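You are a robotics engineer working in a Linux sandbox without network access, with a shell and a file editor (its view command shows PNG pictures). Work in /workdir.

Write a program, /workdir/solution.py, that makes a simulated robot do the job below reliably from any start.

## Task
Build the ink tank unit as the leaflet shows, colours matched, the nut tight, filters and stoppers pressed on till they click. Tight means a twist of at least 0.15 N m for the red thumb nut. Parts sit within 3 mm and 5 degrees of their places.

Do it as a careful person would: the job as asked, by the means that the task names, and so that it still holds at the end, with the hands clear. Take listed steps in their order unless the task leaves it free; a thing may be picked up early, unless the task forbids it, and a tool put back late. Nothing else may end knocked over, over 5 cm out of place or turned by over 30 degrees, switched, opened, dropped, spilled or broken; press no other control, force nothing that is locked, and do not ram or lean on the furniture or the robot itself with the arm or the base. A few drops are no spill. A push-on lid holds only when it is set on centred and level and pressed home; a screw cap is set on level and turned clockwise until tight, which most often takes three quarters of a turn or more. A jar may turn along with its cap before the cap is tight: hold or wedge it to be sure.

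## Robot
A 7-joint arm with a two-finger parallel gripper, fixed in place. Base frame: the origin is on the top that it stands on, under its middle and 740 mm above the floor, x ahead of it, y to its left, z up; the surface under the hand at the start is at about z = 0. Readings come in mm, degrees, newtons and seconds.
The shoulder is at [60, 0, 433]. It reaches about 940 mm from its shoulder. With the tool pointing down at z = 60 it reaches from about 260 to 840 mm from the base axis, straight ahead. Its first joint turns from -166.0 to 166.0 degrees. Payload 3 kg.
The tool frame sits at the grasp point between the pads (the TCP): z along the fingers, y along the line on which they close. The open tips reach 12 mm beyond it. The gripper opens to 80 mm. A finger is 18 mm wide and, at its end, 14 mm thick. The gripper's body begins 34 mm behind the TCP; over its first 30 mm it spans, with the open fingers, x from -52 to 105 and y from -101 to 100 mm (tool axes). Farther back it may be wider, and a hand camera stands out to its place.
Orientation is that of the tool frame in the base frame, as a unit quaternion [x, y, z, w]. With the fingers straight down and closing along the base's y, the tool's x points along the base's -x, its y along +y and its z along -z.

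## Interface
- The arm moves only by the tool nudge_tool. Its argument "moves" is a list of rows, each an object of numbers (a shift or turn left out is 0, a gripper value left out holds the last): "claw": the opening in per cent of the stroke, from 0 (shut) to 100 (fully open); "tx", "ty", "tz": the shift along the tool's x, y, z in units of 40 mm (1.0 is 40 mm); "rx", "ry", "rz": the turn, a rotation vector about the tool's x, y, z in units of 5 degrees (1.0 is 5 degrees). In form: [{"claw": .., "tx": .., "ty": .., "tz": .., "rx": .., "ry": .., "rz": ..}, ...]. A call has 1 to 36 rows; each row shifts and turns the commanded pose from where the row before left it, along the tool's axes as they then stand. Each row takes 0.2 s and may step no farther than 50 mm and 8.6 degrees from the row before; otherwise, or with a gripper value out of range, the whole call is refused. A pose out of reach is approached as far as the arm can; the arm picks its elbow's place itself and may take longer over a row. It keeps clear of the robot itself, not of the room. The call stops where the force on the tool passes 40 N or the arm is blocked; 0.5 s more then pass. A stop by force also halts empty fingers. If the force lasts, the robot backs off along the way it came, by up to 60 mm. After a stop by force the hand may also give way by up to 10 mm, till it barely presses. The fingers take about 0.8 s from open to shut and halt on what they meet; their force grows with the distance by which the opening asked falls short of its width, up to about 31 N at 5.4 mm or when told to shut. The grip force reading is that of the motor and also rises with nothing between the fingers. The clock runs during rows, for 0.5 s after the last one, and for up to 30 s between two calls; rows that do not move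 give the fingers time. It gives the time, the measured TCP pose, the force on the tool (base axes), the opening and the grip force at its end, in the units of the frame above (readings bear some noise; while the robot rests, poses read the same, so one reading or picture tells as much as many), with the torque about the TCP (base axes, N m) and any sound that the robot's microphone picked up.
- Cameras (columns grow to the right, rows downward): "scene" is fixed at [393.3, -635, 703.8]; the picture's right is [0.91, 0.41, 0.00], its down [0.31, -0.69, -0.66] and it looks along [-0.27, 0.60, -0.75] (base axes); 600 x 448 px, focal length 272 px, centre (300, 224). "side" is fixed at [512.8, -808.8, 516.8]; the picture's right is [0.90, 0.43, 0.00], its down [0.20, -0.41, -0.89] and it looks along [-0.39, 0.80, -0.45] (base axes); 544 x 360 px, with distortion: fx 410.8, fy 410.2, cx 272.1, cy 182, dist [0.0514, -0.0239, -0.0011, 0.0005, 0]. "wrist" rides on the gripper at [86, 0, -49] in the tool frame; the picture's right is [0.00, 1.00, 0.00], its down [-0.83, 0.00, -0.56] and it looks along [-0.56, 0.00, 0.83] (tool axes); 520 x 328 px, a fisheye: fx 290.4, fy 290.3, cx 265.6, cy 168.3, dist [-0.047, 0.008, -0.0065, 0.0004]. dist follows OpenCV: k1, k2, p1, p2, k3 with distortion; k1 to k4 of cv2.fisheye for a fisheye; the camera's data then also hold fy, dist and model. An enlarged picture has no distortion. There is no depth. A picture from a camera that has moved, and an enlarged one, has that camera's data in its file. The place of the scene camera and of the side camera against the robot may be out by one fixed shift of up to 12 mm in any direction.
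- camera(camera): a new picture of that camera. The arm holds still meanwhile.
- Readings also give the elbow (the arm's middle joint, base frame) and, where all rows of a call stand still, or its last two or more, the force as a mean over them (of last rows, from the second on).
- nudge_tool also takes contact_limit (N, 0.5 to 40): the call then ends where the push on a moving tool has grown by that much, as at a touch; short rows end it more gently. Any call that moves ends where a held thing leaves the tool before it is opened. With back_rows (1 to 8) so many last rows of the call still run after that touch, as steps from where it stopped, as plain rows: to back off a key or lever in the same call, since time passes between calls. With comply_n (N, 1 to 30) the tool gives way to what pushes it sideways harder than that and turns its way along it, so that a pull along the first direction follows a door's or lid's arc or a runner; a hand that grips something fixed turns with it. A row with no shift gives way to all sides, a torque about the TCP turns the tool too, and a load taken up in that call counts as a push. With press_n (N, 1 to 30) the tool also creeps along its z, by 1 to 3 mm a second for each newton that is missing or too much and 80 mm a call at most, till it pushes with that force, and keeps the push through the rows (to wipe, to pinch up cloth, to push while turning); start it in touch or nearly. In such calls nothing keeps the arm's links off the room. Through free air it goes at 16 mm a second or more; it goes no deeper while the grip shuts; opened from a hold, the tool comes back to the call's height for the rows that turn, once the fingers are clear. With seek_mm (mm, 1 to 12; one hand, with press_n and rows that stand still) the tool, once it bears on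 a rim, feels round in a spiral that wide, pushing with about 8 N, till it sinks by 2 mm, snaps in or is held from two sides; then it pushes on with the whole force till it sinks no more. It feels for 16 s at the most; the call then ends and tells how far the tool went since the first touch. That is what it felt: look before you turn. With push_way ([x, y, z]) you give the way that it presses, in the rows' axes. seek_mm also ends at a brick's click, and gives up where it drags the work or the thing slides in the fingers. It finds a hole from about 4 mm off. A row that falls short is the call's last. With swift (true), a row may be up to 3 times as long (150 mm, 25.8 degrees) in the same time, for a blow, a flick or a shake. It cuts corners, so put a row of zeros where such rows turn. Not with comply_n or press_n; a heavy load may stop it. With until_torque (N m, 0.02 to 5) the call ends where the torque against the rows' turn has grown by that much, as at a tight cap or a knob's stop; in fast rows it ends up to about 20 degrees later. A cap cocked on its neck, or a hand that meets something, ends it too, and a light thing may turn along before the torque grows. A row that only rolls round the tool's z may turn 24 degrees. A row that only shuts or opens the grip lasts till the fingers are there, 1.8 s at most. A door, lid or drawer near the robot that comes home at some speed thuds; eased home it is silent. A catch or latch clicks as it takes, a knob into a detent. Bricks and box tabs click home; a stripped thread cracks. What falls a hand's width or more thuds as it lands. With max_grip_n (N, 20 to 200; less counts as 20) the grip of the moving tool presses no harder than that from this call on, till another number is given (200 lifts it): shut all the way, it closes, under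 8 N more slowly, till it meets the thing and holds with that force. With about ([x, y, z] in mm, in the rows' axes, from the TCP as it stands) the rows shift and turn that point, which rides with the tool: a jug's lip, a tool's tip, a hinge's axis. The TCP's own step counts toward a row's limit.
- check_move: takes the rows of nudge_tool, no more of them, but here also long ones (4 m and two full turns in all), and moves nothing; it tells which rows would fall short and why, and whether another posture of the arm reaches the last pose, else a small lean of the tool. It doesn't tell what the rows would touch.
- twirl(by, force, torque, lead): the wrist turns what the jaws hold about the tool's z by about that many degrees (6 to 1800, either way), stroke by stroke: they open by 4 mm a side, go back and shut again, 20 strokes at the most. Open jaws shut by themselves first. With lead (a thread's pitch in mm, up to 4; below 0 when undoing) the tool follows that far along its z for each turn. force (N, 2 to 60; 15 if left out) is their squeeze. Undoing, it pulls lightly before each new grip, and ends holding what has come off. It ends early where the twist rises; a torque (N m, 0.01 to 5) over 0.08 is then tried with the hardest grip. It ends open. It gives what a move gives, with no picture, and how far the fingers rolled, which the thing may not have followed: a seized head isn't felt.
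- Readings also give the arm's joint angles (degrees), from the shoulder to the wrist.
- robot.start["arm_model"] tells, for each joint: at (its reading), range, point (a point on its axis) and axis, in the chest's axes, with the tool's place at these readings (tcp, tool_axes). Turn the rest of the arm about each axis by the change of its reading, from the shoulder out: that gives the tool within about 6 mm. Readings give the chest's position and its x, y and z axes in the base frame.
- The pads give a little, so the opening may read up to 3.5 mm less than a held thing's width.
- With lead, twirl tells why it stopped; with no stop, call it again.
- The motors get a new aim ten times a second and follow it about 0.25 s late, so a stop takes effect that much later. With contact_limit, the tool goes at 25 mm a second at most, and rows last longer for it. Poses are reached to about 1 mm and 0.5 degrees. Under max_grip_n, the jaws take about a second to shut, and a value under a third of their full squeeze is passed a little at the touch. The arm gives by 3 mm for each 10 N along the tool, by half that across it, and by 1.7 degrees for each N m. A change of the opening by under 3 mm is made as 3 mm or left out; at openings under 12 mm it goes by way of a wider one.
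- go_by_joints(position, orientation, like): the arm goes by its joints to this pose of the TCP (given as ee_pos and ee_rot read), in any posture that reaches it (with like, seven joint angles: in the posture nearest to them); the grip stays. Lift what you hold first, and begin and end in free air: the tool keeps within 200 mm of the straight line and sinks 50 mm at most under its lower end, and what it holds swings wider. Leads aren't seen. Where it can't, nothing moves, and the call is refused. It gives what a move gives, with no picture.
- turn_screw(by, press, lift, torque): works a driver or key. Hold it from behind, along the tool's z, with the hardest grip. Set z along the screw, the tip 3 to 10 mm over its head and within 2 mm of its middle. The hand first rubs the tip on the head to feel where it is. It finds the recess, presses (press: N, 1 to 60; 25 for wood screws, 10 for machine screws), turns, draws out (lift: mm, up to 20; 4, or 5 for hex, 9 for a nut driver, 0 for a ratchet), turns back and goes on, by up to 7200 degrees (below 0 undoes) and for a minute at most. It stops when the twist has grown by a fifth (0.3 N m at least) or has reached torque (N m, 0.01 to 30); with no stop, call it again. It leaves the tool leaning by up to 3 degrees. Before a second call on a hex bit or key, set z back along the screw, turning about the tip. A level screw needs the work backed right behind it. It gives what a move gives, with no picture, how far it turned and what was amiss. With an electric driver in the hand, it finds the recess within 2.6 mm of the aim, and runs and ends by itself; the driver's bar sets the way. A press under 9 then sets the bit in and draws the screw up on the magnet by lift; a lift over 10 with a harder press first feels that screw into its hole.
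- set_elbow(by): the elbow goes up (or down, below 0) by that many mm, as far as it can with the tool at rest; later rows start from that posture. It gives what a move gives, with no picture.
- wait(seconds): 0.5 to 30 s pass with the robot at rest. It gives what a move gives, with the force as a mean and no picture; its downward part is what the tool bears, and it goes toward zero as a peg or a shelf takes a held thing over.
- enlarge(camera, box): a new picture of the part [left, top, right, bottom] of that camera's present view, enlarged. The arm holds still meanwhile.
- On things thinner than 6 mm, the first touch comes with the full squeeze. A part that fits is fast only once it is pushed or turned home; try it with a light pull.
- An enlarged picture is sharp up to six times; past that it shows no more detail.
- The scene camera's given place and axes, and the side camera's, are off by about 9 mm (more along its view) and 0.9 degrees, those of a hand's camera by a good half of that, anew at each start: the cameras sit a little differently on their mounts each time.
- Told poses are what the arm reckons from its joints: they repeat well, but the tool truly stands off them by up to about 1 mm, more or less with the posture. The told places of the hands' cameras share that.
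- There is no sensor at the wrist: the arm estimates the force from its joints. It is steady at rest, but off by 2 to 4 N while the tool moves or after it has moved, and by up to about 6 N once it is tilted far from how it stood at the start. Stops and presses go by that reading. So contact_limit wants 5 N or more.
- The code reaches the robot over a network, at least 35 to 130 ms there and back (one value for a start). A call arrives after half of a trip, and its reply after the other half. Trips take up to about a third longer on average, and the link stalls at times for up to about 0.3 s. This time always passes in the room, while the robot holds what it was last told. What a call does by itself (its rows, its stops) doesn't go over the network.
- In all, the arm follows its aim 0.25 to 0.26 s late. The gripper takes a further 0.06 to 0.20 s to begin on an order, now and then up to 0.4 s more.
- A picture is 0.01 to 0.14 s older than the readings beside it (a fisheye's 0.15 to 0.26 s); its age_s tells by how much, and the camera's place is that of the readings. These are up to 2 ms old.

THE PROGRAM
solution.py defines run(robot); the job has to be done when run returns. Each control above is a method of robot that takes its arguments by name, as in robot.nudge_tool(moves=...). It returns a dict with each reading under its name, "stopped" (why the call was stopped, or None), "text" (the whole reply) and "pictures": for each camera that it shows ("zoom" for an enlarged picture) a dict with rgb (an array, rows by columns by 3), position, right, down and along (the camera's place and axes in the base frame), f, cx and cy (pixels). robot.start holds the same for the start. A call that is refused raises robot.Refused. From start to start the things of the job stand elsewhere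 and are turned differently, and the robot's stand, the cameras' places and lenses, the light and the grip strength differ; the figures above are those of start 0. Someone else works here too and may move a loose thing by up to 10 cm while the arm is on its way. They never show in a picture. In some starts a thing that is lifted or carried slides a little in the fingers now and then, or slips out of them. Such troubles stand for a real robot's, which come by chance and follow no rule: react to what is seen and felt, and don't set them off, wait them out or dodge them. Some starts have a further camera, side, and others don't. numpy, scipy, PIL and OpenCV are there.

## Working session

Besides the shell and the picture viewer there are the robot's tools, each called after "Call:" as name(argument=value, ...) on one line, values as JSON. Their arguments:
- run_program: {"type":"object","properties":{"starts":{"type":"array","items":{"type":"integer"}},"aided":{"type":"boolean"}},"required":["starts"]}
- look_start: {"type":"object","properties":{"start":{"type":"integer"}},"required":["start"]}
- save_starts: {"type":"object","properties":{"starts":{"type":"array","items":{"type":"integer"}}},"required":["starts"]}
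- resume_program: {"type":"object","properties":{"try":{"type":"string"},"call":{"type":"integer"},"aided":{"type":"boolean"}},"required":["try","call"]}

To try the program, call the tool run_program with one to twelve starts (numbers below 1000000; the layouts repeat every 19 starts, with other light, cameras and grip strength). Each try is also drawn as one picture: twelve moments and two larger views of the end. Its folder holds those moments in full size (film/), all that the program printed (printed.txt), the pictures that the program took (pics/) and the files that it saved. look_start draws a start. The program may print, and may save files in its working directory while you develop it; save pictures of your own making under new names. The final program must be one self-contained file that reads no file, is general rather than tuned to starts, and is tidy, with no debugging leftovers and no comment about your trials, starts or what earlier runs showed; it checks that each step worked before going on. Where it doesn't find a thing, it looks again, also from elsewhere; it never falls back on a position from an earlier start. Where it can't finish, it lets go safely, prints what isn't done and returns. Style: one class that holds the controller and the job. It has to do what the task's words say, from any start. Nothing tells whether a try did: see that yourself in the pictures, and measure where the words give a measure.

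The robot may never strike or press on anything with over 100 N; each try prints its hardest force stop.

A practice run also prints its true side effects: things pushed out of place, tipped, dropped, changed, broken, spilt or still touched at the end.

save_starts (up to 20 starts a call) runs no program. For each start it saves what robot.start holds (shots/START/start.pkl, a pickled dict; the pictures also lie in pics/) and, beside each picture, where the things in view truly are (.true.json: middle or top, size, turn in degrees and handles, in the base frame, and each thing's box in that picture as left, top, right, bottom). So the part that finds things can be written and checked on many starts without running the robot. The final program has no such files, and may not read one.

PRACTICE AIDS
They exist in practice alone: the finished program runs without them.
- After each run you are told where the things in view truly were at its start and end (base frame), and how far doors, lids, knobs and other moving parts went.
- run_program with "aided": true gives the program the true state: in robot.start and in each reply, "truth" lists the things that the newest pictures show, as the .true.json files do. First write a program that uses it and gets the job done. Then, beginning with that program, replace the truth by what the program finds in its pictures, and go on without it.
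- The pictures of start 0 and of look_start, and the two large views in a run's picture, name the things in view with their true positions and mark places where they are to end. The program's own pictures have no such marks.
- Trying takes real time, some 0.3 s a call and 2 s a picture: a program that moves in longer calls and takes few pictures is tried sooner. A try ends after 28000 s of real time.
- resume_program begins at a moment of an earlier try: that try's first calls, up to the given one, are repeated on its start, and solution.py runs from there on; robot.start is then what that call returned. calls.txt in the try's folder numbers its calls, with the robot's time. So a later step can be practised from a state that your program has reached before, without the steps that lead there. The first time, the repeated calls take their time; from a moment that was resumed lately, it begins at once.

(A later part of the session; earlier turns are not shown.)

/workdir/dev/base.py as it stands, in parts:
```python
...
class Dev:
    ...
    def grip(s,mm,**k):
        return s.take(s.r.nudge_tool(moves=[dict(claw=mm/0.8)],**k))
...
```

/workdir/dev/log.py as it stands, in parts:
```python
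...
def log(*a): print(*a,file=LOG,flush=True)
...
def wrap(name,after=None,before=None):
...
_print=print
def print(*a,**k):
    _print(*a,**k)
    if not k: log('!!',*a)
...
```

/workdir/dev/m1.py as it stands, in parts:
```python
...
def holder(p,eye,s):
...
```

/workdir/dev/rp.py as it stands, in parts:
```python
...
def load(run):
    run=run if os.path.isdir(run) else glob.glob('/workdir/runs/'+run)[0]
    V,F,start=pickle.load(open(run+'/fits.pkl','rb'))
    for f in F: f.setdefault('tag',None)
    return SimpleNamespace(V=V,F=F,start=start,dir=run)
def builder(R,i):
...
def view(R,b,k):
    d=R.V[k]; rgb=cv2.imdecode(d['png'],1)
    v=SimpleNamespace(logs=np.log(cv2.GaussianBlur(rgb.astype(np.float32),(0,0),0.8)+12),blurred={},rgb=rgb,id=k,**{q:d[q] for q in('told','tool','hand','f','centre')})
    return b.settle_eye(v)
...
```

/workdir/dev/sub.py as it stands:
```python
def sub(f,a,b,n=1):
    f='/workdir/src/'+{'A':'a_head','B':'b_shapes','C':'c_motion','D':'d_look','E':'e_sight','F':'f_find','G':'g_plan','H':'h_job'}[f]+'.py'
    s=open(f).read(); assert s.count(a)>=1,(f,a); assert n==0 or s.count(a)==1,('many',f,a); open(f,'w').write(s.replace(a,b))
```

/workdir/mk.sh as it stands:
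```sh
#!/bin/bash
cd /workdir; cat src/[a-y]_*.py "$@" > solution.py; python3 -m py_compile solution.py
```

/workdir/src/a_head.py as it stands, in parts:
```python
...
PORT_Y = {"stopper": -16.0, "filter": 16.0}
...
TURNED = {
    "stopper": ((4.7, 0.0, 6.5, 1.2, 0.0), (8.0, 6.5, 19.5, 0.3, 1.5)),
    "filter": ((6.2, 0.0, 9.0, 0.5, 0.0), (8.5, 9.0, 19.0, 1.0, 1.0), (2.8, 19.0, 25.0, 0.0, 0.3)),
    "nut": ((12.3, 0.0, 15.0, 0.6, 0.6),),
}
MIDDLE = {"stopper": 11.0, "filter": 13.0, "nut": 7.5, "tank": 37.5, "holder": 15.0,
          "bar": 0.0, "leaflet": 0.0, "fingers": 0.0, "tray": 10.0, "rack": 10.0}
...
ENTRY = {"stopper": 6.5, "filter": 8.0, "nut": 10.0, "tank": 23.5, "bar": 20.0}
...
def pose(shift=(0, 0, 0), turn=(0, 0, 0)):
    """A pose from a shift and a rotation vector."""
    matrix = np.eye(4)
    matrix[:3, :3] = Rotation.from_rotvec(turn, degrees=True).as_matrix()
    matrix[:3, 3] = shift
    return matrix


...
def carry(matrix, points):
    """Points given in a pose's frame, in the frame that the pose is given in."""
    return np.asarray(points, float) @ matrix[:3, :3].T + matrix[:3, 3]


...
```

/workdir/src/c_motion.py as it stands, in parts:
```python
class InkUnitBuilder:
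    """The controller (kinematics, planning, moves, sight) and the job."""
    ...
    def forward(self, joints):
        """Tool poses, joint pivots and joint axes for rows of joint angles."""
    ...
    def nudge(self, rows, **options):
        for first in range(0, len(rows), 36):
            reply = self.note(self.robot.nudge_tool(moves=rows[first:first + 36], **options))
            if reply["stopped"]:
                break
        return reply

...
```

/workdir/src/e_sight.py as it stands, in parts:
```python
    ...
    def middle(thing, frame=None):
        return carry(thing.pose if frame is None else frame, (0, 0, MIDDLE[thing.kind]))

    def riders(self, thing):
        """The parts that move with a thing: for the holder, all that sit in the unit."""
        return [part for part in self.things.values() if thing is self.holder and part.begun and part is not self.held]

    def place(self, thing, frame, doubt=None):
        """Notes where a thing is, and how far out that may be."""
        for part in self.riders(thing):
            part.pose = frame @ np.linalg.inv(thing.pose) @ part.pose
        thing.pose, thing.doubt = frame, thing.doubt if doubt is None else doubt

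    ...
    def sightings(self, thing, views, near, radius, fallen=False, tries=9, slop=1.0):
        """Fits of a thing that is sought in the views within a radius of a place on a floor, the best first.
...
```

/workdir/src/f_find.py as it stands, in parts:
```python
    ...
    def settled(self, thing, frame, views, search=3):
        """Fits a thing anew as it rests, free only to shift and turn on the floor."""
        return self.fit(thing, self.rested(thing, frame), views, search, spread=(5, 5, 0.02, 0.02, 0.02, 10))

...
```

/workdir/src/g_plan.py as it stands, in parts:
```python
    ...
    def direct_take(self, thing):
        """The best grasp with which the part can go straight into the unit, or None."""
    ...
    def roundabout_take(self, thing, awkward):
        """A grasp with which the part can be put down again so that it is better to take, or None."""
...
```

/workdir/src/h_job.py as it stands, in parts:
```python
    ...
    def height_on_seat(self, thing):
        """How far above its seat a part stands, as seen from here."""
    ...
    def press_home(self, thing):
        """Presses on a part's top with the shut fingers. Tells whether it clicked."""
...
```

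View /tmp/a.png

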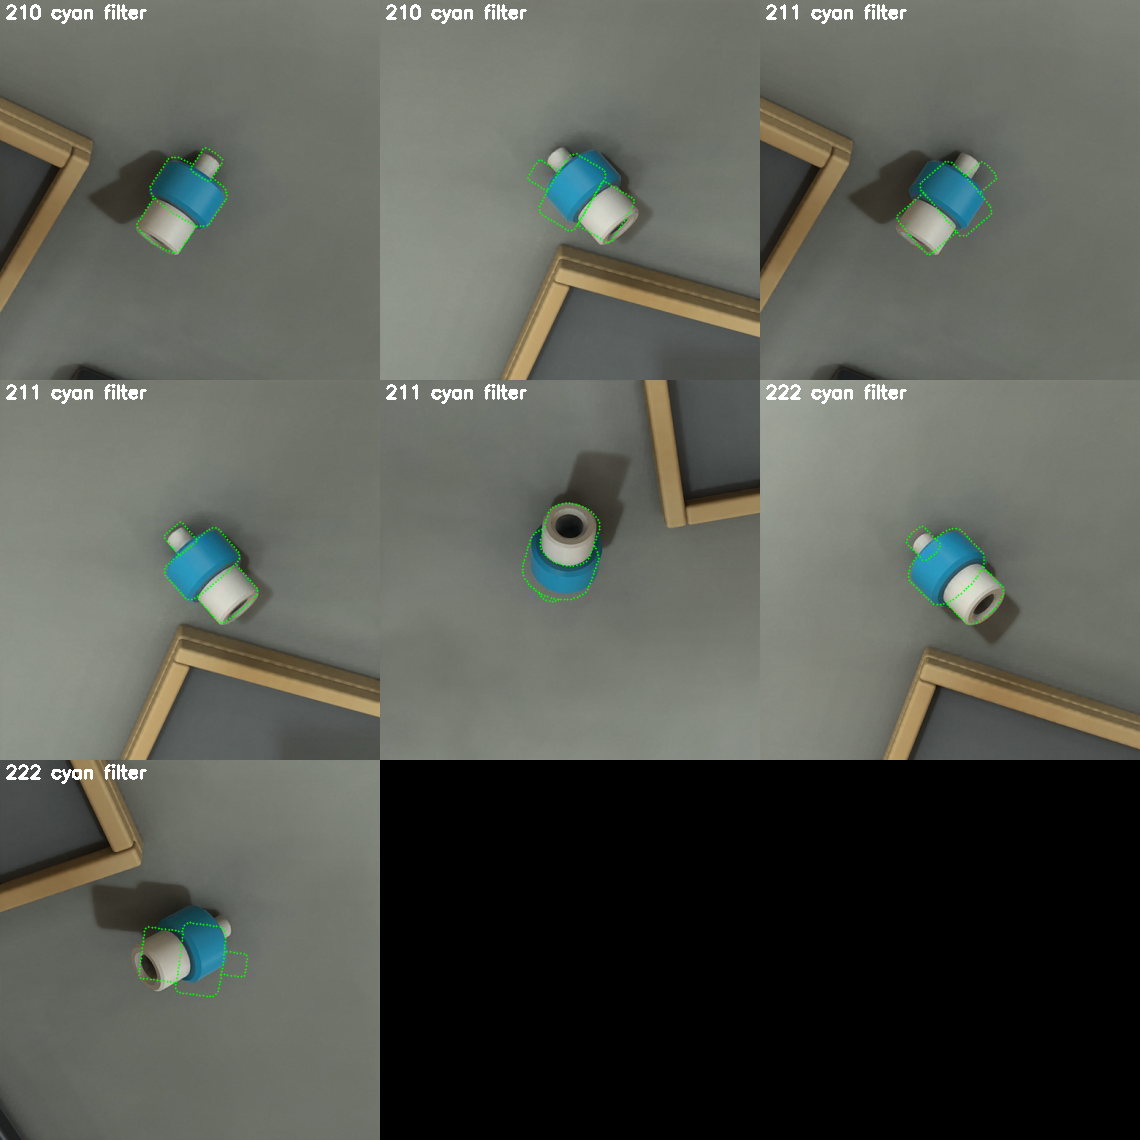

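```bash
cd /workdir && cp -r src dev/src_048 && python3 - <<'EOF'
import sys; sys.path.insert(0,'/workdir/dev')
from sub import sub
sub('E','''        """The poses in which a thing may rest on a floor, with its middle over the origin."""
''','''        """The poses in which a thing may rest on a floor, with its middle over the origin.

        Each rest is a turn, the middle's height and the span of headings that look different.
        """
''')
sub('E','''            rests = [((0, 0, 0), 7.5, 1)] + [(lying, 12, 180)] * fallen
''','''            rests = [((0, 0, 0), 7.5, 1)] + [(lying, 12, 180), ((0, 35, 0), 12, 360)] * fallen
''')
sub('E','''                     ((0, 180, 0), TURNED[kind][-1][2] - MIDDLE[kind], 1)]
''','''                     ((0, 180, 0), TURNED[kind][-1][2] - MIDDLE[kind], 1)]
            rests += [((0, slope, 0), 10, 360) for slope in (55, 130)] * fallen
''')
sub('C','''        self.clicked |= "snap" in str(reply.get("heard"))
''','''        self.listen(str(reply.get("heard")))
''')
sub('C','''        return reply

    # ------------------------------------------------------------------ kinematics''','''        return reply

    def listen(self, sounds):
        """A snap is a part that clicks home. A pop is one that comes loose again, which may be any near the hand."""
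        if "snap" in sounds or "pop" in sounds:
            self.clicked = sounds.rfind("snap") > sounds.rfind("pop")
        for part in self.riders(self.holder) * ("pop" in sounds):
            if part.kind in PORT_Y and np.linalg.norm(self.middle(part) - self.tool[:3, 3]) < 70:
                part.seated = False

    # ------------------------------------------------------------------ kinematics''')
sub('H','''            sits = self.held is thing and self.clicked
            if self.held:
''','''            self.clicked &= self.held is thing
            if self.held:
''')
sub('H','''            sits = sits or self.press_home(thing) or self.press_home(thing) or self.height_on_seat(thing) < 0.7
''','''            sits = self.clicked or self.press_home(thing) or self.press_home(thing) or self.height_on_seat(thing) < 0.7
''')
EOF
cat > /tmp/r3.py <<'EOF'
import sys; sys.path.insert(0,'/workdir/dev')
from rp import *
import time
R=load('048_start85'); n=0
for i,f in enumerate(R.F[:262]):
    if i>203 and f['fn']=='sightings' and f['name']=='cyan filter' and f['pose'] is not None and np.linalg.norm(f['pose'][:2,3]-(570,150))<30:
        b=builder(R,i); t=b.things[f['name']]; V=[view(R,b,k) for k in f['views']]; t0=time.time()
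        F=b.sightings(t,V,*f['args'],**f['kw'])
        print(i,f['tag'],len(V),['%.2f/%.1f'%(x.share,x.evidence) for x in F[:3]],b.middle(t,F[0].pose),F[0].pose[:3,2].round(2).tolist(),'%.1fs'%(time.time()-t0))
        if f['tag']=='examine' and n<1:
            n+=1; s=b.settled(t,F[0].pose,V); b.place(t,s.pose,0.5); print('  settled',s.share,b.middle(t),t.pose[:3,2])
            print('  direct',b.direct_take(t)); k=b.roundabout_take(t,0); print('  round',k.cost,k.width,k.tool[:3,2],k.grip[:3,2],k.grip[:3,3])
EOF
python3 /tmp/r3.py
```

```text
204 search 1 ['0.76/2.3', '0.35/-0.3', '0.33/-0.4'] [569.3 149.   11.6] [-0.2, -0.77, -0.61] 0.2s
207 search 1 ['0.71/2.0', '0.56/1.0', '0.37/-0.2'] [570.6 148.7  11.8] [-0.19, -0.77, -0.61] 0.6s
210 examine 2 ['0.86/6.2', '0.85/6.1', '0.41/0.1'] [570.  149.5   8.9] [-0.2, -0.73, -0.65] 0.8s
  settled 0.79549547260368 [569.8 149.   10.7] [-0.2 -0.7 -0.6]
  direct None
  round 4.547254521530514 17.0 [ 0.  0. -1.] [0.8 0.  0.6] [-15.2  -0.   -6. ]
211 examine 3 ['0.87/7.7', '0.86/7.6', '0.38/-0.3'] [569.8 149.4   8.9] [-0.2, -0.73, -0.65] 1.1s
219 search 8 ['0.72/2.1', '0.56/1.0', '0.49/0.6'] [568.8 148.7  11.1] [-0.23, -0.78, -0.58] 1.7s
222 examine 2 ['0.77/5.0', '0.47/0.9', '0.28/-1.6'] [569.7 149.2   9.2] [-0.2, -0.74, -0.64] 0.7s
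223 search 8 ['0.77/4.6', '0.45/0.6', '0.41/0.1'] [570.4 148.8   9.3] [-0.19, -0.75, -0.63] 1.9s
229 search 1 ['0.79/2.5', '0.40/0.0', '0.35/-0.3'] [569.2 149.1  11.5] [-0.2, -0.76, -0.62] 0.2s
232 examine 2 ['0.79/5.3', '0.48/1.0', '0.28/-1.6'] [569.9 149.1   9.1] [-0.2, -0.74, -0.65] 0.7s
233 search 1 ['0.67/1.7', '0.52/0.8', '0.36/-0.3'] [570.6 148.1  11.4] [-0.17, -0.8, -0.58] 0.5s
242 search 8 ['0.70/1.9', '0.55/0.9', '0.40/-0.0'] [568.6 148.7  11. ] [-0.25, -0.77, -0.58] 1.7s
245 examine 2 ['0.79/5.2', '0.30/-1.3', '0.25/-2.0'] [569.8 149.2   9. ] [-0.2, -0.74, -0.64] 0.7s
248 search 8 ['0.81/5.1', '0.53/1.6', '0.46/0.8'] [570.3 148.8   9.4] [-0.19, -0.75, -0.63] 1.9s
252 search 1 ['0.78/2.4', '0.60/1.3', '0.33/-0.5'] [569.5 148.9  11.5] [-0.2, -0.77, -0.61] 0.2s
255 examine 2 ['0.78/5.1', '0.77/5.0', '0.28/-1.6'] [569.8 149.1   9. ] [-0.2, -0.74, -0.64] 0.8s
256 search 1 ['0.68/1.8', '0.53/0.8', '0.39/-0.1'] [570.9 148.3  11.7] [-0.18, -0.79, -0.59] 0.5s
261 search 8 ['0.76/4.0', '0.48/0.6', '0.43/0.3'] [569.5 149.5   7.7] [-0.21, -0.73, -0.65] 1.7s
```

```bash
cd /workdir && ls -t dev | head -30; cat dev/mkx.py | head -40; grep -h "left the tool" runs/04[4-8]*/log.txt | grep "^   #" | awk '{print $2}' | sort | uniq -c; grep -h "left the tool" runs/04[4-8]*/log.txt | grep "^!!" | sed 's/.*with the [a-z]* //; s/:.*//' | sort | uniq -c;  grep -h "left the tool" runs/04[4-8]*/log.txt | grep "^   #" | sed 's/.*{} //; s/ F .*//' | tr '\n' ' '
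```

```text
src_048
wrap.py
src_047
src_046
press.py
src_045
src_044
lay.py
mc.py
src_042
x2.py
mkx.py
rp.py
log.py
src_041
src_039
why.py
src_036
src_old
s10.py
g.sh
c2.py
c1.py
x1.py
x0.py
p1.py
things23.pkl
things22.pkl
things29.pkl
things21.pkl
"""mkx.py run fit_index script -> builds solution.py that resumes with that state"""
import sys,base64,zlib,subprocess; sys.path.insert(0,'/workdir/dev')
exec(open('/workdir/dev/s10.py').read().split('def plan')[0])
R=load(sys.argv[1]); i=int(sys.argv[2]); b=withtrays(R,i)
st={k:v for k,v in R.start.items() if k in('arm_model','chest position','ee_pos','ee_rot','finger_gap','joint angles')}
st['pictures']={'wrist':{k:v for k,v in R.start['pictures']['wrist'].items() if k!='rgb'}}
blob=base64.b85encode(zlib.compress(pickle.dumps((st,b.things,b.mount,b.known_ground,b.held and b.held.name,None)))).decode()
open('/tmp/x_state.py','w').write('''
def resumed(robot):
    import base64,zlib
    st,things,mount,ground,held,home=pickle.loads(zlib.decompress(base64.b85decode(%r)))
    st['pictures']['wrist']['rgb']=np.zeros((328,520,3))
    class W:
        start=st
        def __getattr__(s,k): return getattr(robot,k)
    b=InkUnitBuilder(Spy(W()))
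    for n,t in things.items(): vars(b.things[n]).update(vars(t))
    b.mount,b.known_ground,b.held=mount,ground,held and b.things[held]; b.rest(); return b
def run(robot):
    b=resumed(robot)
    try: experiment(b)
    finally: pickle.dump((VIEWS,FITS,b.robot.start),open('fits.pkl','wb'))
def experiment(b): b.build()
'''%blob)
subprocess.run(['./mk.sh','dev/log.py','/tmp/x_state.py']+sys.argv[3:],cwd='/workdir')
     26 go_by_joints
      6 nudge_tool
     10 filter
     13 stopper
      9 tank
[248.6 195.7 179.6] [727.2 200.6  59.1] [431.6 -13.2 235.7] [195.  340.8 112.2] [226.9 390.2 115.3] [ 303.6 -272.9  149.8] [195.9 240.  121.1] [ 350.2 -113.9   87.3] [ 285.8 -320.4  135.2] [584.8 174.  109.6] [ 291.4 -374.4  110.5] [ 672.7 -283.4  100.1] [ 267.6 -331.2   97.7] [ 300.  -312.3   77.9] [314.6 270.1 180.3] [382.9 168.6 223.6] [ 450.6 -205.9  327.1] [ 565.9 -254.3   52.8] [697.7 304.3 147.7] [422.6 111.5 133.4] [ 455.8 -209.9  265.4] [ 469.8 -178.2  284.1] [488.9 170.6 204. ] [427.7   6.1  95.5] [302.8 375.6 296.8] [378.9 382.1 109.1] [621.9 123.8 115.6] [620.9 418.4  69.7] [600.4 380.2  69.7] [363.7 -94.5 196.3] [ 352.5 -277.4   73.8] [ 347.8 -305.2   75.5] 
```

```bash
cd /workdir && cat > dev/drop.py <<'EOF'


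# ---- practice only: lets parts fall on the way, to exercise the recovery
DROP={'left':None,'n':{}, 'bad':{}}
def after_pick(b,r,t,take):
    g=DROP.setdefault('rng',np.random.default_rng(int(b.robot.start['pictures']['wrist']['rgb'].sum())))
    n=DROP['n'].get(t.name,0)
    DROP['left']=g.exponential(170) if g.random()<((0.9 if t.kind in('bar','nut') else 0.7) if n==0 else 0.1) else None
wrap('pick',after_pick)
_hop=InkUnitBuilder.hop
def hop(b,joints,halvings=3):
    if b.held and b.held.kind in ENTRY and DROP['left'] is not None:
        d=np.linalg.norm(b.forward(joints[None])[0][0][:3,3]-b.tool[:3,3])
        if d>DROP['left']:
            f=DROP['left']/d; DROP['left']=None
            _hop(b,b.joints+f*(joints-b.joints))
            DROP['n'][b.held.name]=DROP['n'].get(b.held.name,0)+1
            log('!! DROP',b.held.name,b.middle(b.held,b.tool@b.held.grip),'in holder',carry(np.linalg.inv(b.holder.pose),b.tool[:3,3]))
            b.nudge([{'claw':min(100,(b.gap+9)/0.8)},{},{}]); b.nudge([{'claw':0}])
            raise RuntimeError('the held thing left the tool')
        DROP['left']-=d
    return _hop(b,joints,halvings)
InkUnitBuilder.hop=hop
_work=InkUnitBuilder.work_on
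def work_on(b,t):
    try: return _work(b,t)
    except Exception as e:
        if not isinstance(e,RuntimeError): log(traceback.format_exc())
        DROP['bad'][t.name]=DROP['bad'].get(t.name,0)+(3 if "don't find" in str(e) else 0 if 'left the tool' in str(e) else 1)
        if DROP['bad'][t.name]>=6 and not b.held:
            for x in b.things.values():
                if x is t or t.kind=='tank' and x.kind in PORT_Y and x.colour==t.colour or t.kind=='bar' and x.kind=='nut':
                    x.seated=True; print('SKIP',x.name)
        raise
InkUnitBuilder.work_on=work_on
def print(*a,**k):
    if not str(a[0]).startswith('Trouble'): _print(*a,**k)
    if not k: log('!!',*a)
EOF
./mk.sh dev/log.py dev/drop.py
```

```text
(no output)
```

Call:
run_program(starts=[102,103,104,105,106,107,109,111,113,115,118,119])

```text
start 102: the program ran to its end; ended at 2043 s after 1201 calls; force stops 0; side effects: none; picture: runs/049_start102/film.png
truly, at the start (base frame, mm): ink tank holder middle [266.0, 50.0, 53.0], turned -90.0 degrees; cyan ink tank middle [269.0, 240.0, 48.0], turned -90.0 degrees; magenta ink tank middle [352.0, 257.0, 48.0], turned -92.0 degrees; yellow ink tank middle [229.0, 300.0, 48.0], turned 81.0 degrees; black ink tank middle [370.0, 45.0, 42.0], turned -82.0 degrees; clamp bar middle [286.0, 360.0, 19.0], turned 0.0 degrees; cyan stopper middle [169.0, -410.0, 8.0], turned -129.0 degrees; cyan air filter middle [327.0, -331.0, 15.0], turned 68.0 degrees; magenta stopper middle [229.0, -412.0, 8.0], turned -33.0 degrees; magenta air filter middle [361.0, -211.0, 15.0], turned 105.0 degrees; yellow stopper middle [79.0, -207.0, 8.0], turned 63.0 degrees; yellow air filter middle [401.0, -9.0, 9.0], turned 161.0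 degrees; black stopper middle [248.0, -357.0, 14.0], turned -79.0 degrees; black air filter middle [413.0, -263.0, 15.0], turned -81.0 degrees; red thumb nut middle [306.0, -403.0, 8.0], turned 155.0 degrees; ink unit leaflet middle [586.0, 50.0, 133.0], turned -90.0 degrees
truly, at the end (base frame, mm): ink tank holder middle [267.0, 50.0, 53.0], turned -90.0 degrees; cyan ink tank middle [267.0, 129.0, 51.0], turned -90.0 degrees; magenta ink tank middle [267.0, 82.0, 51.0], turned -91.0 degrees; yellow ink tank middle [266.0, 18.0, 51.0], turned -90.0 degrees; black ink tank middle [266.0, -28.0, 51.0], turned -90.0 degrees; clamp bar middle [266.0, 51.0, 90.0], turned 90.0 degrees; cyan stopper middle [251.0, 129.0, 96.0], turned -123.0 degrees; cyan air filter middle [283.0, 129.0, 97.0], turned -11.0 degrees; magenta stopper middle [251.0, 82.0, 96.0], turned -46.0 degrees; magenta air filter middle [283.0, 82.0, 97.0], turned 20.0 degrees; yellow stopper middle [250.0, 18.0, 96.0], turned 33.0 degrees; yellow air filter middle [282.0, 18.0, 97.0], turned 1.0 degrees; black stopper middle [250.0, -28.0, 96.0], turned 102.0 degrees; black air filter middle [282.0, -28.0, 97.0], turned -12.0 degrees; red thumb nut middle [267.0, 50.0, 102.0], turned 144.0 degrees; ink unit leaflet middle [586.0, 50.0, 133.0], turned -90.0 degrees
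The ink tank unit is built.

start 103: the program ran to its end; ended at 2196 s after 1265 calls; force stops 0; side effects: none; picture: runs/049_start103/film.png
truly, at the start (base frame, mm): ink tank holder middle [266.0, 50.0, 53.0], turned -90.0 degrees; cyan ink tank middle [269.0, 240.0, 48.0], turned -90.0 degrees; magenta ink tank middle [411.0, -32.0, 42.0], turned -129.0 degrees; yellow ink tank middle [195.0, 240.0, 48.0], turned -90.0 degrees; black ink tank middle [397.0, 101.0, 42.0], turned 127.0 degrees; clamp bar middle [286.0, 360.0, 19.0], turned 0.0 degrees; cyan stopper middle [241.0, -250.0, 14.0], turned 42.0 degrees; cyan air filter middle [298.0, -218.0, 14.0], turned -81.0 degrees; magenta stopper middle [79.0, -407.0, 8.0], turned 91.0 degrees; magenta air filter middle [363.0, -355.0, 15.0], turned 53.0 degrees; yellow stopper middle [139.0, -215.0, 8.0], turned -103.0 degrees; yellow air filter middle [362.0, 29.0, 9.0], turned -18.0 degrees; black stopper middle [15.0, -313.0, 8.0], turned -53.0 degrees; black air filter middle [399.0, -232.0, 15.0], turned -54.0 degrees; red thumb nut middle [320.0, -307.0, 14.0], turned -122.0 degrees; ink unit leaflet middle [586.0, 50.0, 133.0], turned -90.0 degrees
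truly, at the end (base frame, mm): ink tank holder middle [266.0, 49.0, 53.0], turned -90.0 degrees; cyan ink tank middle [265.0, 127.0, 51.0], turned -90.0 degrees; magenta ink tank middle [265.0, 81.0, 51.0], turned -90.0 degrees; yellow ink tank middle [266.0, 17.0, 51.0], turned -90.0 degrees; black ink tank middle [266.0, -29.0, 51.0], turned -90.0 degrees; clamp bar middle [265.0, 49.0, 90.0], turned -90.0 degrees; cyan stopper middle [249.0, 127.0, 96.0], turned 170.0 degrees; cyan air filter middle [281.0, 127.0, 97.0], turned 11.0 degrees; magenta stopper middle [249.0, 81.0, 96.0], turned -88.0 degrees; magenta air filter middle [281.0, 81.0, 97.0], turned -159.0 degrees; yellow stopper middle [250.0, 17.0, 96.0], turned 177.0 degrees; yellow air filter middle [282.0, 17.0, 97.0], turned -20.0 degrees; black stopper middle [250.0, -29.0, 96.0], turned 32.0 degrees; black air filter middle [282.0, -29.0, 98.0], turned 32.0 degrees; red thumb nut middle [266.0, 49.0, 102.0], turned 61.0 degrees; ink unit leaflet middle [586.0, 50.0, 133.0], turned -90.0 degrees
The ink tank unit is built.

start 104: the program ran to its end; ended at 1928 s after 1138 calls; force stops 0; side effects: none; picture: runs/049_start104/film.png
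truly, at the start (base frame, mm): ink tank holder middle [450.0, 266.0, 53.0], turned 0.0 degrees; cyan ink tank middle [196.0, 207.0, 48.0], turned -76.0 degrees; magenta ink tank middle [487.0, 429.0, 42.0], turned -54.0 degrees; yellow ink tank middle [260.0, 195.0, 48.0], turned 0.0 degrees; black ink tank middle [376.0, 380.0, 42.0], turned -68.0 degrees; clamp bar middle [140.0, 286.0, 19.0], turned 90.0 degrees; cyan stopper middle [690.0, 86.0, 8.0], turned 171.0 degrees; cyan air filter middle [676.0, 273.0, 15.0], turned -145.0 degrees; magenta stopper middle [687.0, 13.0, 8.0], turned 72.0 degrees; magenta air filter middle [711.0, 399.0, 15.0], turned 100.0 degrees; yellow stopper middle [825.0, 132.0, 8.0], turned -149.0 degrees; yellow air filter middle [631.0, 355.0, 15.0], turned 91.0 degrees; black stopper middle [735.0, 178.0, 14.0], turned 152.0 degrees; black air filter middle [786.0, 390.0, 15.0], turned 12.0 degrees; red thumb nut middle [778.0, 311.0, 14.0], turned -5.0 degrees
truly, at the end (base frame, mm): ink tank holder middle [454.0, 172.0, 53.0], turned 2.0 degrees; cyan ink tank middle [377.0, 169.0, 52.0], turned 2.0 degrees; magenta ink tank middle [423.0, 171.0, 51.0], turned 2.0 degrees; yellow ink tank middle [486.0, 174.0, 51.0], turned 2.0 degrees; black ink tank middle [533.0, 176.0, 51.0], turned 2.0 degrees; clamp bar middle [454.0, 172.0, 90.0], turned 3.0 degrees; cyan stopper middle [378.0, 153.0, 96.0], turned 32.0 degrees; cyan air filter middle [376.0, 185.0, 98.0], turned 174.0 degrees; magenta stopper middle [423.0, 155.0, 96.0], turned -106.0 degrees; magenta air filter middle [422.0, 187.0, 98.0], turned 135.0 degrees; yellow stopper middle [486.0, 158.0, 96.0], turned 102.0 degrees; yellow air filter middle [485.0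, 190.0, 98.0], turned 95.0 degrees; black stopper middle [533.0, 160.0, 96.0], turned -45.0 degrees; black air filter middle [532.0, 192.0, 97.0], turned 71.0 degrees; red thumb nut middle [454.0, 172.0, 102.0], turned 166.0 degrees
The ink tank unit is built.

start 105: the program ran to its end; ended at 3279 s after 1760 calls; force stops 0; side effects: none; picture: runs/049_start105/film.png
truly, at the start (base frame, mm): ink tank holder middle [266.0, 250.0, 53.0], turned -90.0 degrees; cyan ink tank middle [269.0, 440.0, 48.0], turned -90.0 degrees; magenta ink tank middle [387.0, 238.0, 42.0], turned 72.0 degrees; yellow ink tank middle [195.0, 440.0, 48.0], turned -90.0 degrees; black ink tank middle [343.0, 440.0, 48.0], turned -90.0 degrees; clamp bar middle [286.0, 560.0, 19.0], turned 0.0 degrees; cyan stopper middle [226.0, -132.0, 14.0], turned 170.0 degrees; cyan air filter middle [306.0, -191.0, 15.0], turned -128.0 degrees; magenta stopper middle [234.0, -3.0, 14.0], turned -145.0 degrees; magenta air filter middle [317.0, -152.0, 14.0], turned 71.0 degrees; yellow stopper middle [169.0, 11.0, 14.0], turned -57.0 degrees; yellow air filter middle [388.0, 310.0, 9.0], turned -95.0 degrees; black stopper middle [229.0, -196.0, 15.0], turned 91.0 degrees; black air filter middle [264.0, -134.0, 15.0], turned 92.0 degrees; red thumb nut middle [338.0, -51.0, 14.0], turned -118.0 degrees; ink unit leaflet middle [586.0, 250.0, 133.0], turned -90.0 degrees
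truly, at the end (base frame, mm): ink tank holder middle [266.0, 249.0, 53.0], turned -90.0 degrees; cyan ink tank middle [267.0, 327.0, 51.0], turned -90.0 degrees; magenta ink tank middle [267.0, 281.0, 51.0], turned -90.0 degrees; yellow ink tank middle [267.0, 217.0, 51.0], turned -90.0 degrees; black ink tank middle [285.0, 104.0, 25.0], turned 90.0 degrees; clamp bar middle [266.0, 249.0, 90.0], turned -90.0 degrees; cyan stopper middle [251.0, 327.0, 96.0], turned -145.0 degrees; cyan air filter middle [283.0, 327.0, 98.0], turned -117.0 degrees; magenta stopper middle [251.0, 281.0, 96.0], turned 134.0 degrees; magenta air filter middle [283.0, 281.0, 97.0], turned -26.0 degrees; yellow stopper middle [251.0, 217.0, 96.0], turned -153.0 degrees; yellow air filter middle [283.0, 217.0, 97.0], turned 92.0 degrees; black stopper middle [249.0, -210.0, 15.0], turned 150.0 degrees; black air filter middle [286.0, -147.0, 15.0], turned 92.0 degrees; red thumb nut middle [266.0, 249.0, 102.0], turned -15.0 degrees; ink unit leaflet middle [586.0, 250.0, 133.0], turned -90.0 degrees
truly, parts that move: hole punch lever turns from 0 (shut) to 16 (open) degrees: -0 at the start, -0 to -0 on the way, -0 at the end; stapler arm turns from 0 (shut) to 9 (open) degrees: -0 at the start, -0 to -0 on the way, -0 at the end
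SKIP black tank
SKIP black filter
SKIP black stopper
The ink tank unit is built.

start 106: the program ran to its end; ended at 3185 s after 1833 calls; force stops 0; side effects: none; picture: runs/049_start106/film.png
truly, at the start (base frame, mm): ink tank holder middle [266.0, 150.0, 53.0], turned -90.0 degrees; cyan ink tank middle [222.0, 408.0, 48.0], turned -167.0 degrees; magenta ink tank middle [366.0, 156.0, 42.0], turned -62.0 degrees; yellow ink tank middle [195.0, 340.0, 48.0], turned -90.0 degrees; black ink tank middle [320.0, 336.0, 48.0], turned -61.0 degrees; clamp bar middle [286.0, 460.0, 19.0], turned 0.0 degrees; cyan stopper middle [239.0, -137.0, 14.0], turned 36.0 degrees; cyan air filter middle [352.0, -119.0, 15.0], turned 126.0 degrees; magenta stopper middle [175.0, -103.0, 14.0], turned 8.0 degrees; magenta air filter middle [346.0, -298.0, 10.0], turned -34.0 degrees; yellow stopper middle [207.0, -339.0, 8.0], turned 60.0 degrees; yellow air filter middle [397.0, 64.0, 9.0], turned -83.0 degrees; black stopper middle [103.0, -202.0, 8.0], turned 99.0 degrees; black air filter middle [428.0, -91.0, 15.0], turned 173.0 degrees; red thumb nut middle [351.0, -215.0, 14.0], turned -60.0 degrees; ink fittings tray middle [306.0, -140.0, 8.0], turned -90.0 degrees
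truly, at the end (base frame, mm): ink tank holder middle [277.0, 142.0, 53.0], turned -83.0 degrees; cyan ink tank middle [268.0, 219.0, 52.0], turned -83.0 degrees; magenta ink tank middle [274.0, 174.0, 52.0], turned -83.0 degrees; yellow ink tank middle [281.0, 110.0, 52.0], turned -83.0 degrees; black ink tank middle [287.0, 64.0, 52.0], turned -83.0 degrees; clamp bar middle [346.0, 258.0, 14.0], turned 119.0 degrees; cyan stopper middle [252.0, 217.0, 96.0], turned 6.0 degrees; cyan air filter middle [284.0, 221.0, 98.0], turned -32.0 degrees; magenta stopper middle [258.0, 172.0, 96.0], turned -165.0 degrees; magenta air filter middle [290.0, 176.0, 98.0], turned 7.0 degrees; yellow stopper middle [265.0, 108.0, 96.0], turned 7.0 degrees; yellow air filter middle [297.0, 112.0, 98.0], turned 162.0 degrees; black stopper middle [271.0, 62.0, 96.0], turned 7.0 degrees; black air filter middle [303.0, 66.0, 98.0], turned 1.0 degrees; red thumb nut middle [352.0, -253.0, 14.0], turned -60.0 degrees; ink unit leaflet middle [581.0, 158.0, 133.0], turned -91.0 degrees
truly, parts that move: hole punch lever turns from 0 (shut) to 16 (open) degrees: -0 at the start, -0 to -0 on the way, -0 at the end; printer paper cassette slides from 0 (shut) to 125 (open) mm: 0 at the start, 0 to 0 on the way, 0 at the end
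SKIP thumb nut
SKIP clamp bar
The ink tank unit is built.

start 107: the program ran to its end; ended at 2506 s after 1440 calls; force stops 0; side effects: none; picture: runs/049_start107/film.png
truly, at the start (base frame, mm): ink tank holder middle [450.0, 266.0, 53.0], turned 0.0 degrees; cyan ink tank middle [260.0, 269.0, 48.0], turned 0.0 degrees; magenta ink tank middle [246.0, 392.0, 48.0], turned -28.0 degrees; yellow ink tank middle [260.0, 195.0, 48.0], turned 0.0 degrees; black ink tank middle [386.0, 401.0, 42.0], turned 14.0 degrees; clamp bar middle [140.0, 286.0, 19.0], turned 90.0 degrees; cyan stopper middle [798.0, 142.0, 8.0], turned -53.0 degrees; cyan air filter middle [718.0, 299.0, 14.0], turned -88.0 degrees; magenta stopper middle [862.0, 237.0, 14.0], turned -1.0 degrees; magenta air filter middle [806.0, 359.0, 14.0], turned 12.0 degrees; yellow stopper middle [705.0, 231.0, 14.0], turned 72.0 degrees; yellow air filter middle [491.0, 356.0, 9.0], turned -153.0 degrees; black stopper middle [746.0, 122.0, 8.0], turned -3.0 degrees; black air filter middle [690.0, 394.0, 14.0], turned -60.0 degrees; red thumb nut middle [833.0, 313.0, 14.0], turned 68.0 degrees
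truly, at the end (base frame, mm): ink tank holder middle [449.0, 265.0, 53.0], turned 0.0 degrees; cyan ink tank middle [371.0, 265.0, 51.0], turned 0.0 degrees; magenta ink tank middle [417.0, 265.0, 51.0], turned 0.0 degrees; yellow ink tank middle [481.0, 265.0, 51.0], turned 0.0 degrees; black ink tank middle [527.0, 265.0, 51.0], turned 0.0 degrees; clamp bar middle [449.0, 265.0, 90.0], turned -180.0 degrees; cyan stopper middle [371.0, 249.0, 96.0], turned -56.0 degrees; cyan air filter middle [371.0, 281.0, 97.0], turned -101.0 degrees; magenta stopper middle [417.0, 249.0, 96.0], turned -102.0 degrees; magenta air filter middle [417.0, 281.0, 97.0], turned 26.0 degrees; yellow stopper middle [481.0, 249.0, 96.0], turned 100.0 degrees; yellow air filter middle [481.0, 281.0, 97.0], turned 46.0 degrees; black stopper middle [527.0, 249.0, 96.0], turned -170.0 degrees; black air filter middle [527.0, 281.0, 97.0], turned 138.0 degrees; red thumb nut middle [449.0, 265.0, 102.0], turned 174.0 degrees; ink tank tray middle [131.0, 327.0, 7.0], turned 1.0 degrees
The ink tank unit is built.

start 109: the program ran to its end; ended at 2753 s after 1701 calls; force stops 0; side effects: none; picture: runs/049_start109/film.png
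truly, at the start (base frame, mm): ink tank holder middle [436.0, -59.0, 53.0], turned -45.0 degrees; cyan ink tank middle [303.0, 77.0, 48.0], turned -45.0 degrees; magenta ink tank middle [515.0, 28.0, 42.0], turned -167.0 degrees; yellow ink tank middle [260.0, 117.0, 48.0], turned -56.0 degrees; black ink tank middle [459.0, 76.0, 42.0], turned -140.0 degrees; clamp bar middle [230.0, 174.0, 19.0], turned 45.0 degrees; cyan stopper middle [451.0, -338.0, 8.0], turned 145.0 degrees; cyan air filter middle [706.0, -264.0, 15.0], turned -146.0 degrees; magenta stopper middle [669.0, -387.0, 14.0], turned 68.0 degrees; magenta air filter middle [786.0, -267.0, 14.0], turned 155.0 degrees; yellow stopper middle [702.0, -407.0, 14.0], turned 61.0 degrees; yellow air filter middle [613.0, 10.0, 9.0], turned -168.0 degrees; black stopper middle [565.0, -452.0, 8.0], turned 160.0 degrees; black air filter middle [768.0, -306.0, 14.0], turned 136.0 degrees; red thumb nut middle [666.0, -246.0, 14.0], turned -179.0 degrees
truly, at the end (base frame, mm): ink tank holder middle [436.0, -59.0, 53.0], turned -45.0 degrees; cyan ink tank middle [380.0, -5.0, 52.0], turned -45.0 degrees; magenta ink tank middle [413.0, -36.0, 52.0], turned -45.0 degrees; yellow ink tank middle [459.0, -82.0, 52.0], turned -45.0 degrees; black ink tank middle [491.0, -115.0, 52.0], turned -45.0 degrees; clamp bar middle [410.0, 55.0, 12.0], turned -21.0 degrees; cyan stopper middle [369.0, -16.0, 96.0], turned 161.0 degrees; cyan air filter middle [392.0, 6.0, 98.0], turned -23.0 degrees; magenta stopper middle [402.0, -48.0, 98.0], turned 100.0 degrees; magenta air filter middle [425.0, -25.0, 98.0], turned -31.0 degrees; yellow stopper middle [447.0, -93.0, 96.0], turned -123.0 degrees; yellow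 air filter middle [470.0, -71.0, 98.0], turned -35.0 degrees; black stopper middle [479.0, -126.0, 96.0], turned -174.0 degrees; black air filter middle [502.0, -104.0, 98.0], turned -82.0 degrees; red thumb nut middle [703.0, -300.0, 14.0], turned 170.0 degrees
SKIP thumb nut
SKIP clamp bar
SKIP magenta stopper
The ink tank unit is built.

start 111: the program ran to its end; ended at 1790 s after 1012 calls; force stops 0; side effects: none; picture: runs/049_start111/film.png
truly, at the start (base frame, mm): ink tank holder middle [450.0, 266.0, 53.0], turned 0.0 degrees; cyan ink tank middle [260.0, 269.0, 48.0], turned 0.0 degrees; magenta ink tank middle [237.0, 380.0, 48.0], turned -48.0 degrees; yellow ink tank middle [260.0, 195.0, 48.0], turned 0.0 degrees; black ink tank middle [412.0, 401.0, 42.0], turned 107.0 degrees; clamp bar middle [140.0, 286.0, 19.0], turned 90.0 degrees; cyan stopper middle [862.0, 252.0, 14.0], turned -110.0 degrees; cyan air filter middle [813.0, 339.0, 15.0], turned -51.0 degrees; magenta stopper middle [754.0, 94.0, 8.0], turned 101.0 degrees; magenta air filter middle [713.0, 319.0, 15.0], turned -52.0 degrees; yellow stopper middle [702.0, 149.0, 15.0], turned 165.0 degrees; yellow air filter middle [620.0, 422.0, 15.0], turned -85.0 degrees; black stopper middle [791.0, 181.0, 14.0], turned -78.0 degrees; black air filter middle [777.0, 323.0, 15.0], turned 112.0 degrees; red thumb nut middle [726.0, 424.0, 14.0], turned 8.0 degrees
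truly, at the end (base frame, mm): ink tank holder middle [448.0, 264.0, 53.0], turned 0.0 degrees; cyan ink tank middle [370.0, 265.0, 52.0], turned 0.0 degrees; magenta ink tank middle [417.0, 264.0, 51.0], turned 1.0 degrees; yellow ink tank middle [480.0, 265.0, 51.0], turned -1.0 degrees; black ink tank middle [526.0, 264.0, 51.0], turned 0.0 degrees; clamp bar middle [449.0, 265.0, 90.0], turned 0.0 degrees; cyan stopper middle [370.0, 249.0, 96.0], turned 12.0 degrees; cyan air filter middle [370.0, 281.0, 98.0], turned 118.0 degrees; magenta stopper middle [417.0, 248.0, 96.0], turned -99.0 degrees; magenta air filter middle [416.0, 280.0, 98.0], turned 87.0 degrees; yellow stopper middle [480.0, 249.0, 96.0], turned -11.0 degrees; yellow air filter middle [481.0, 281.0, 98.0], turned 69.0 degrees; black stopper middle [526.0, 248.0, 96.0], turned -80.0 degrees; black air filter middle [526.0, 280.0, 98.0], turned 67.0 degrees; red thumb nut middle [448.0, 264.0, 102.0], turned 106.0 degrees; ink tank tray middle [160.0, 306.0, 7.0], turned 0.0 degrees
The ink tank unit is built.

start 113: the program ran to its end; ended at 1968 s after 1108 calls; force stops 0; side effects: none; picture: runs/049_start113/film.png
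truly, at the start (base frame, mm): ink tank holder middle [400.0, 266.0, 53.0], turned 0.0 degrees; cyan ink tank middle [210.0, 269.0, 48.0], turned 0.0 degrees; magenta ink tank middle [438.0, 354.0, 42.0], turned -9.0 degrees; yellow ink tank middle [210.0, 195.0, 48.0], turned 0.0 degrees; black ink tank middle [340.0, 443.0, 42.0], turned 0.0 degrees; clamp bar middle [90.0, 286.0, 19.0], turned 90.0 degrees; cyan stopper middle [694.0, 170.0, 14.0], turned -17.0 degrees; cyan air filter middle [727.0, 338.0, 15.0], turned 72.0 degrees; magenta stopper middle [732.0, 169.0, 14.0], turned 73.0 degrees; magenta air filter middle [784.0, 340.0, 15.0], turned -166.0 degrees; yellow stopper middle [722.0, 231.0, 14.0], turned 113.0 degrees; yellow air filter middle [588.0, 378.0, 15.0], turned 7.0 degrees; black stopper middle [667.0, 93.0, 8.0], turned 37.0 degrees; black air filter middle [668.0, 356.0, 15.0], turned 104.0 degrees; red thumb nut middle [648.0, 311.0, 14.0], turned -61.0 degrees; ink unit leaflet middle [400.0, 586.0, 133.0], turned 0.0 degrees
truly, at the end (base frame, mm): ink tank holder middle [399.0, 265.0, 53.0], turned 0.0 degrees; cyan ink tank middle [280.0, 301.0, 44.0], turned -2.0 degrees; magenta ink tank middle [368.0, 265.0, 51.0], turned 0.0 degrees; yellow ink tank middle [431.0, 265.0, 51.0], turned 0.0 degrees; black ink tank middle [478.0, 265.0, 51.0], turned 0.0 degrees; clamp bar middle [399.0, 264.0, 90.0], turned 0.0 degrees; cyan stopper middle [693.0, 169.0, 14.0], turned -109.0 degrees; cyan air filter middle [726.0, 339.0, 15.0], turned 162.0 degrees; magenta stopper middle [368.0, 249.0, 96.0], turned -90.0 degrees; magenta air filter middle [368.0, 281.0, 97.0], turned -54.0 degrees; yellow stopper middle [431.0, 249.0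, 96.0], turned -27.0 degrees; yellow air filter middle [431.0, 281.0, 97.0], turned 9.0 degrees; black stopper middle [478.0, 249.0, 96.0], turned 132.0 degrees; black air filter middle [478.0, 281.0, 97.0], turned 91.0 degrees; red thumb nut middle [399.0, 265.0, 102.0], turned -18.0 degrees
SKIP cyan tank
SKIP cyan filter
SKIP cyan stopper
The ink tank unit is built.

start 115: the program ran to its end; ended at 916 s after 590 calls; force stops 0; side effects: none; picture: runs/049_start115/film.png
truly, at the start (base frame, mm): ink tank holder middle [500.0, 216.0, 53.0], turned 0.0 degrees; cyan ink tank middle [310.0, 219.0, 48.0], turned 0.0 degrees; magenta ink tank middle [287.0, 294.0, 48.0], turned -70.0 degrees; yellow ink tank middle [248.0, 191.0, 48.0], turned -162.0 degrees; black ink tank middle [478.0, 319.0, 42.0], turned 170.0 degrees; clamp bar middle [190.0, 236.0, 19.0], turned 90.0 degrees; cyan stopper middle [785.0, 27.0, 8.0], turned -115.0 degrees; cyan air filter middle [814.0, 286.0, 15.0], turned 82.0 degrees; magenta stopper middle [716.0, -9.0, 8.0], turned 46.0 degrees; magenta air filter middle [799.0, 361.0, 15.0], turned 14.0 degrees; yellow stopper middle [723.0, 197.0, 14.0], turned -159.0 degrees; yellow air filter middle [691.0, 311.0, 15.0], turned -110.0 degrees; black stopper middle [702.0, 38.0, 8.0], turned -112.0 degrees; black air filter middle [833.0, 322.0, 15.0], turned 61.0 degrees; red thumb nut middle [792.0, 222.0, 14.0], turned -178.0 degrees; ink unit leaflet middle [500.0, 536.0, 133.0], turned 0.0 degrees
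truly, at the end (base frame, mm): ink tank holder middle [500.0, 216.0, 53.0], turned 0.0 degrees; cyan ink tank middle [422.0, 216.0, 52.0], turned 0.0 degrees; magenta ink tank middle [468.0, 216.0, 52.0], turned 0.0 degrees; yellow ink tank middle [532.0, 216.0, 52.0], turned 0.0 degrees; black ink tank middle [579.0, 216.0, 52.0], turned 0.0 degrees; clamp bar middle [181.0, 336.0, 11.0], turned 20.0 degrees; cyan stopper middle [785.0, 27.0, 8.0], turned -115.0 degrees; cyan air filter middle [814.0, 286.0, 15.0], turned 82.0 degrees; magenta stopper middle [716.0, -9.0, 8.0], turned 46.0 degrees; magenta air filter middle [799.0, 361.0, 15.0], turned 14.0 degrees; yellow stopper middle [723.0, 197.0, 14.0], turned -159.0 degrees; yellow air filter middle [691.0, 311.0, 15.0], turned -110.0 degrees; black stopper middle [702.0, 38.0, 8.0], turned -112.0 degrees; black air filter middle [833.0, 322.0, 15.0], turned 61.0 degrees; red thumb nut middle [792.0, 222.0, 14.0], turned -178.0 degrees; ink tank tray middle [210.0, 255.0, 7.0], turned 0.0 degrees
Not done: thumb nut, cyan filter, magenta filter, yellow filter, black filter, cyan stopper, magenta stopper, yellow stopper, black stopper, clamp bar.

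start 118: the program ran to its end; ended at 2002 s after 1148 calls; force stops 0; side effects: none; picture: runs/049_start118/film.png
truly, at the start (base frame, mm): ink tank holder middle [400.0, 266.0, 53.0], turned 0.0 degrees; cyan ink tank middle [210.0, 269.0, 48.0], turned 0.0 degrees; magenta ink tank middle [436.0, 374.0, 42.0], turned -108.0 degrees; yellow ink tank middle [210.0, 195.0, 48.0], turned 0.0 degrees; black ink tank middle [332.0, 382.0, 42.0], turned -172.0 degrees; clamp bar middle [90.0, 286.0, 19.0], turned 90.0 degrees; cyan stopper middle [746.0, 249.0, 14.0], turned 91.0 degrees; cyan air filter middle [738.0, 297.0, 15.0], turned -107.0 degrees; magenta stopper middle [603.0, 75.0, 8.0], turned 118.0 degrees; magenta air filter middle [750.0, 384.0, 15.0], turned 86.0 degrees; yellow stopper middle [684.0, 179.0, 14.0], turned -147.0 degrees; yellow air filter middle [409.0, 448.0, 9.0], turned 60.0 degrees; black stopper middle [689.0, 235.0, 14.0], turned -86.0 degrees; black air filter middle [714.0, 343.0, 15.0], turned -12.0 degrees; red thumb nut middle [638.0, 298.0, 14.0], turned 140.0 degrees
truly, at the end (base frame, mm): ink tank holder middle [400.0, 266.0, 53.0], turned 0.0 degrees; cyan ink tank middle [322.0, 266.0, 52.0], turned 0.0 degrees; magenta ink tank middle [368.0, 266.0, 52.0], turned 0.0 degrees; yellow ink tank middle [432.0, 265.0, 52.0], turned 0.0 degrees; black ink tank middle [478.0, 266.0, 52.0], turned 0.0 degrees; clamp bar middle [347.0, 339.0, 11.0], turned -165.0 degrees; cyan stopper middle [322.0, 250.0, 96.0], turned 19.0 degrees; cyan air filter middle [322.0, 282.0, 98.0], turned 41.0 degrees; magenta stopper middle [368.0, 250.0, 96.0], turned -166.0 degrees; magenta air filter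 middle [369.0, 282.0, 98.0], turned 61.0 degrees; yellow stopper middle [930.0, 167.0, 8.0], turned 100.0 degrees; yellow air filter middle [432.0, 281.0, 98.0], turned 166.0 degrees; black stopper middle [478.0, 250.0, 96.0], turned 18.0 degrees; black air filter middle [478.0, 282.0, 98.0], turned -51.0 degrees; red thumb nut middle [638.0, 298.0, 14.0], turned 140.0 degrees
SKIP thumb nut
SKIP clamp bar
SKIP yellow stopper
The ink tank unit is built.

start 119: the program ran to its end; ended at 2341 s after 1351 calls; force stops 0; side effects: none; picture: runs/049_start119/film.png
truly, at the start (base frame, mm): ink tank holder middle [506.0, 201.0, 53.0], turned -135.0 degrees; cyan ink tank middle [540.0, 513.0, 42.0], turned -38.0 degrees; magenta ink tank middle [747.0, 228.0, 48.0], turned -135.0 degrees; yellow ink tank middle [638.0, 430.0, 48.0], turned 12.0 degrees; black ink tank middle [621.0, 121.0, 42.0], turned -66.0 degrees; clamp bar middle [740.0, 406.0, 19.0], turned -45.0 degrees; cyan stopper middle [281.0, 41.0, 14.0], turned 148.0 degrees; cyan air filter middle [334.0, -143.0, 15.0], turned -40.0 degrees; magenta stopper middle [173.0, -98.0, 8.0], turned -143.0 degrees; magenta air filter middle [308.0, -32.0, 15.0], turned 78.0 degrees; yellow stopper middle [216.0, -12.0, 14.0], turned 157.0 degrees; yellow air filter middle [551.0, 98.0, 9.0], turned 28.0 degrees; black stopper middle [213.0, 160.0, 8.0], turned -98.0 degrees; black air filter middle [431.0, -97.0, 15.0], turned 86.0 degrees; red thumb nut middle [386.0, -48.0, 14.0], turned -10.0 degrees
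truly, at the end (base frame, mm): ink tank holder middle [507.0, 201.0, 53.0], turned -135.0 degrees; cyan ink tank middle [562.0, 257.0, 52.0], turned -135.0 degrees; magenta ink tank middle [530.0, 224.0, 52.0], turned -135.0 degrees; yellow ink tank middle [485.0, 179.0, 52.0], turned -135.0 degrees; black ink tank middle [452.0, 146.0, 52.0], turned -135.0 degrees; clamp bar middle [781.0, 448.0, 11.0], turned -45.0 degrees; cyan stopper middle [551.0, 268.0, 96.0], turned 34.0 degrees; cyan air filter middle [574.0, 246.0, 98.0], turned -39.0 degrees; magenta stopper middle [518.0, 235.0, 96.0], turned -136.0 degrees; magenta air filter middle [541.0, 213.0, 98.0], turned 13.0 degrees; yellow stopper middle [473.0, 190.0, 96.0], turned 117.0 degrees; yellow air filter middle [496.0, 168.0, 98.0], turned -23.0 degrees; black stopper middle [441.0, 157.0, 96.0], turned 5.0 degrees; black air filter middle [463.0, 134.0, 98.0], turned 58.0 degrees; red thumb nut middle [417.0, -33.0, 14.0], turned -9.0 degrees; ink fittings tray middle [360.0, -19.0, 8.0], turned -134.0 degrees
SKIP thumb nut
SKIP clamp bar
The ink tank unit is built.
```

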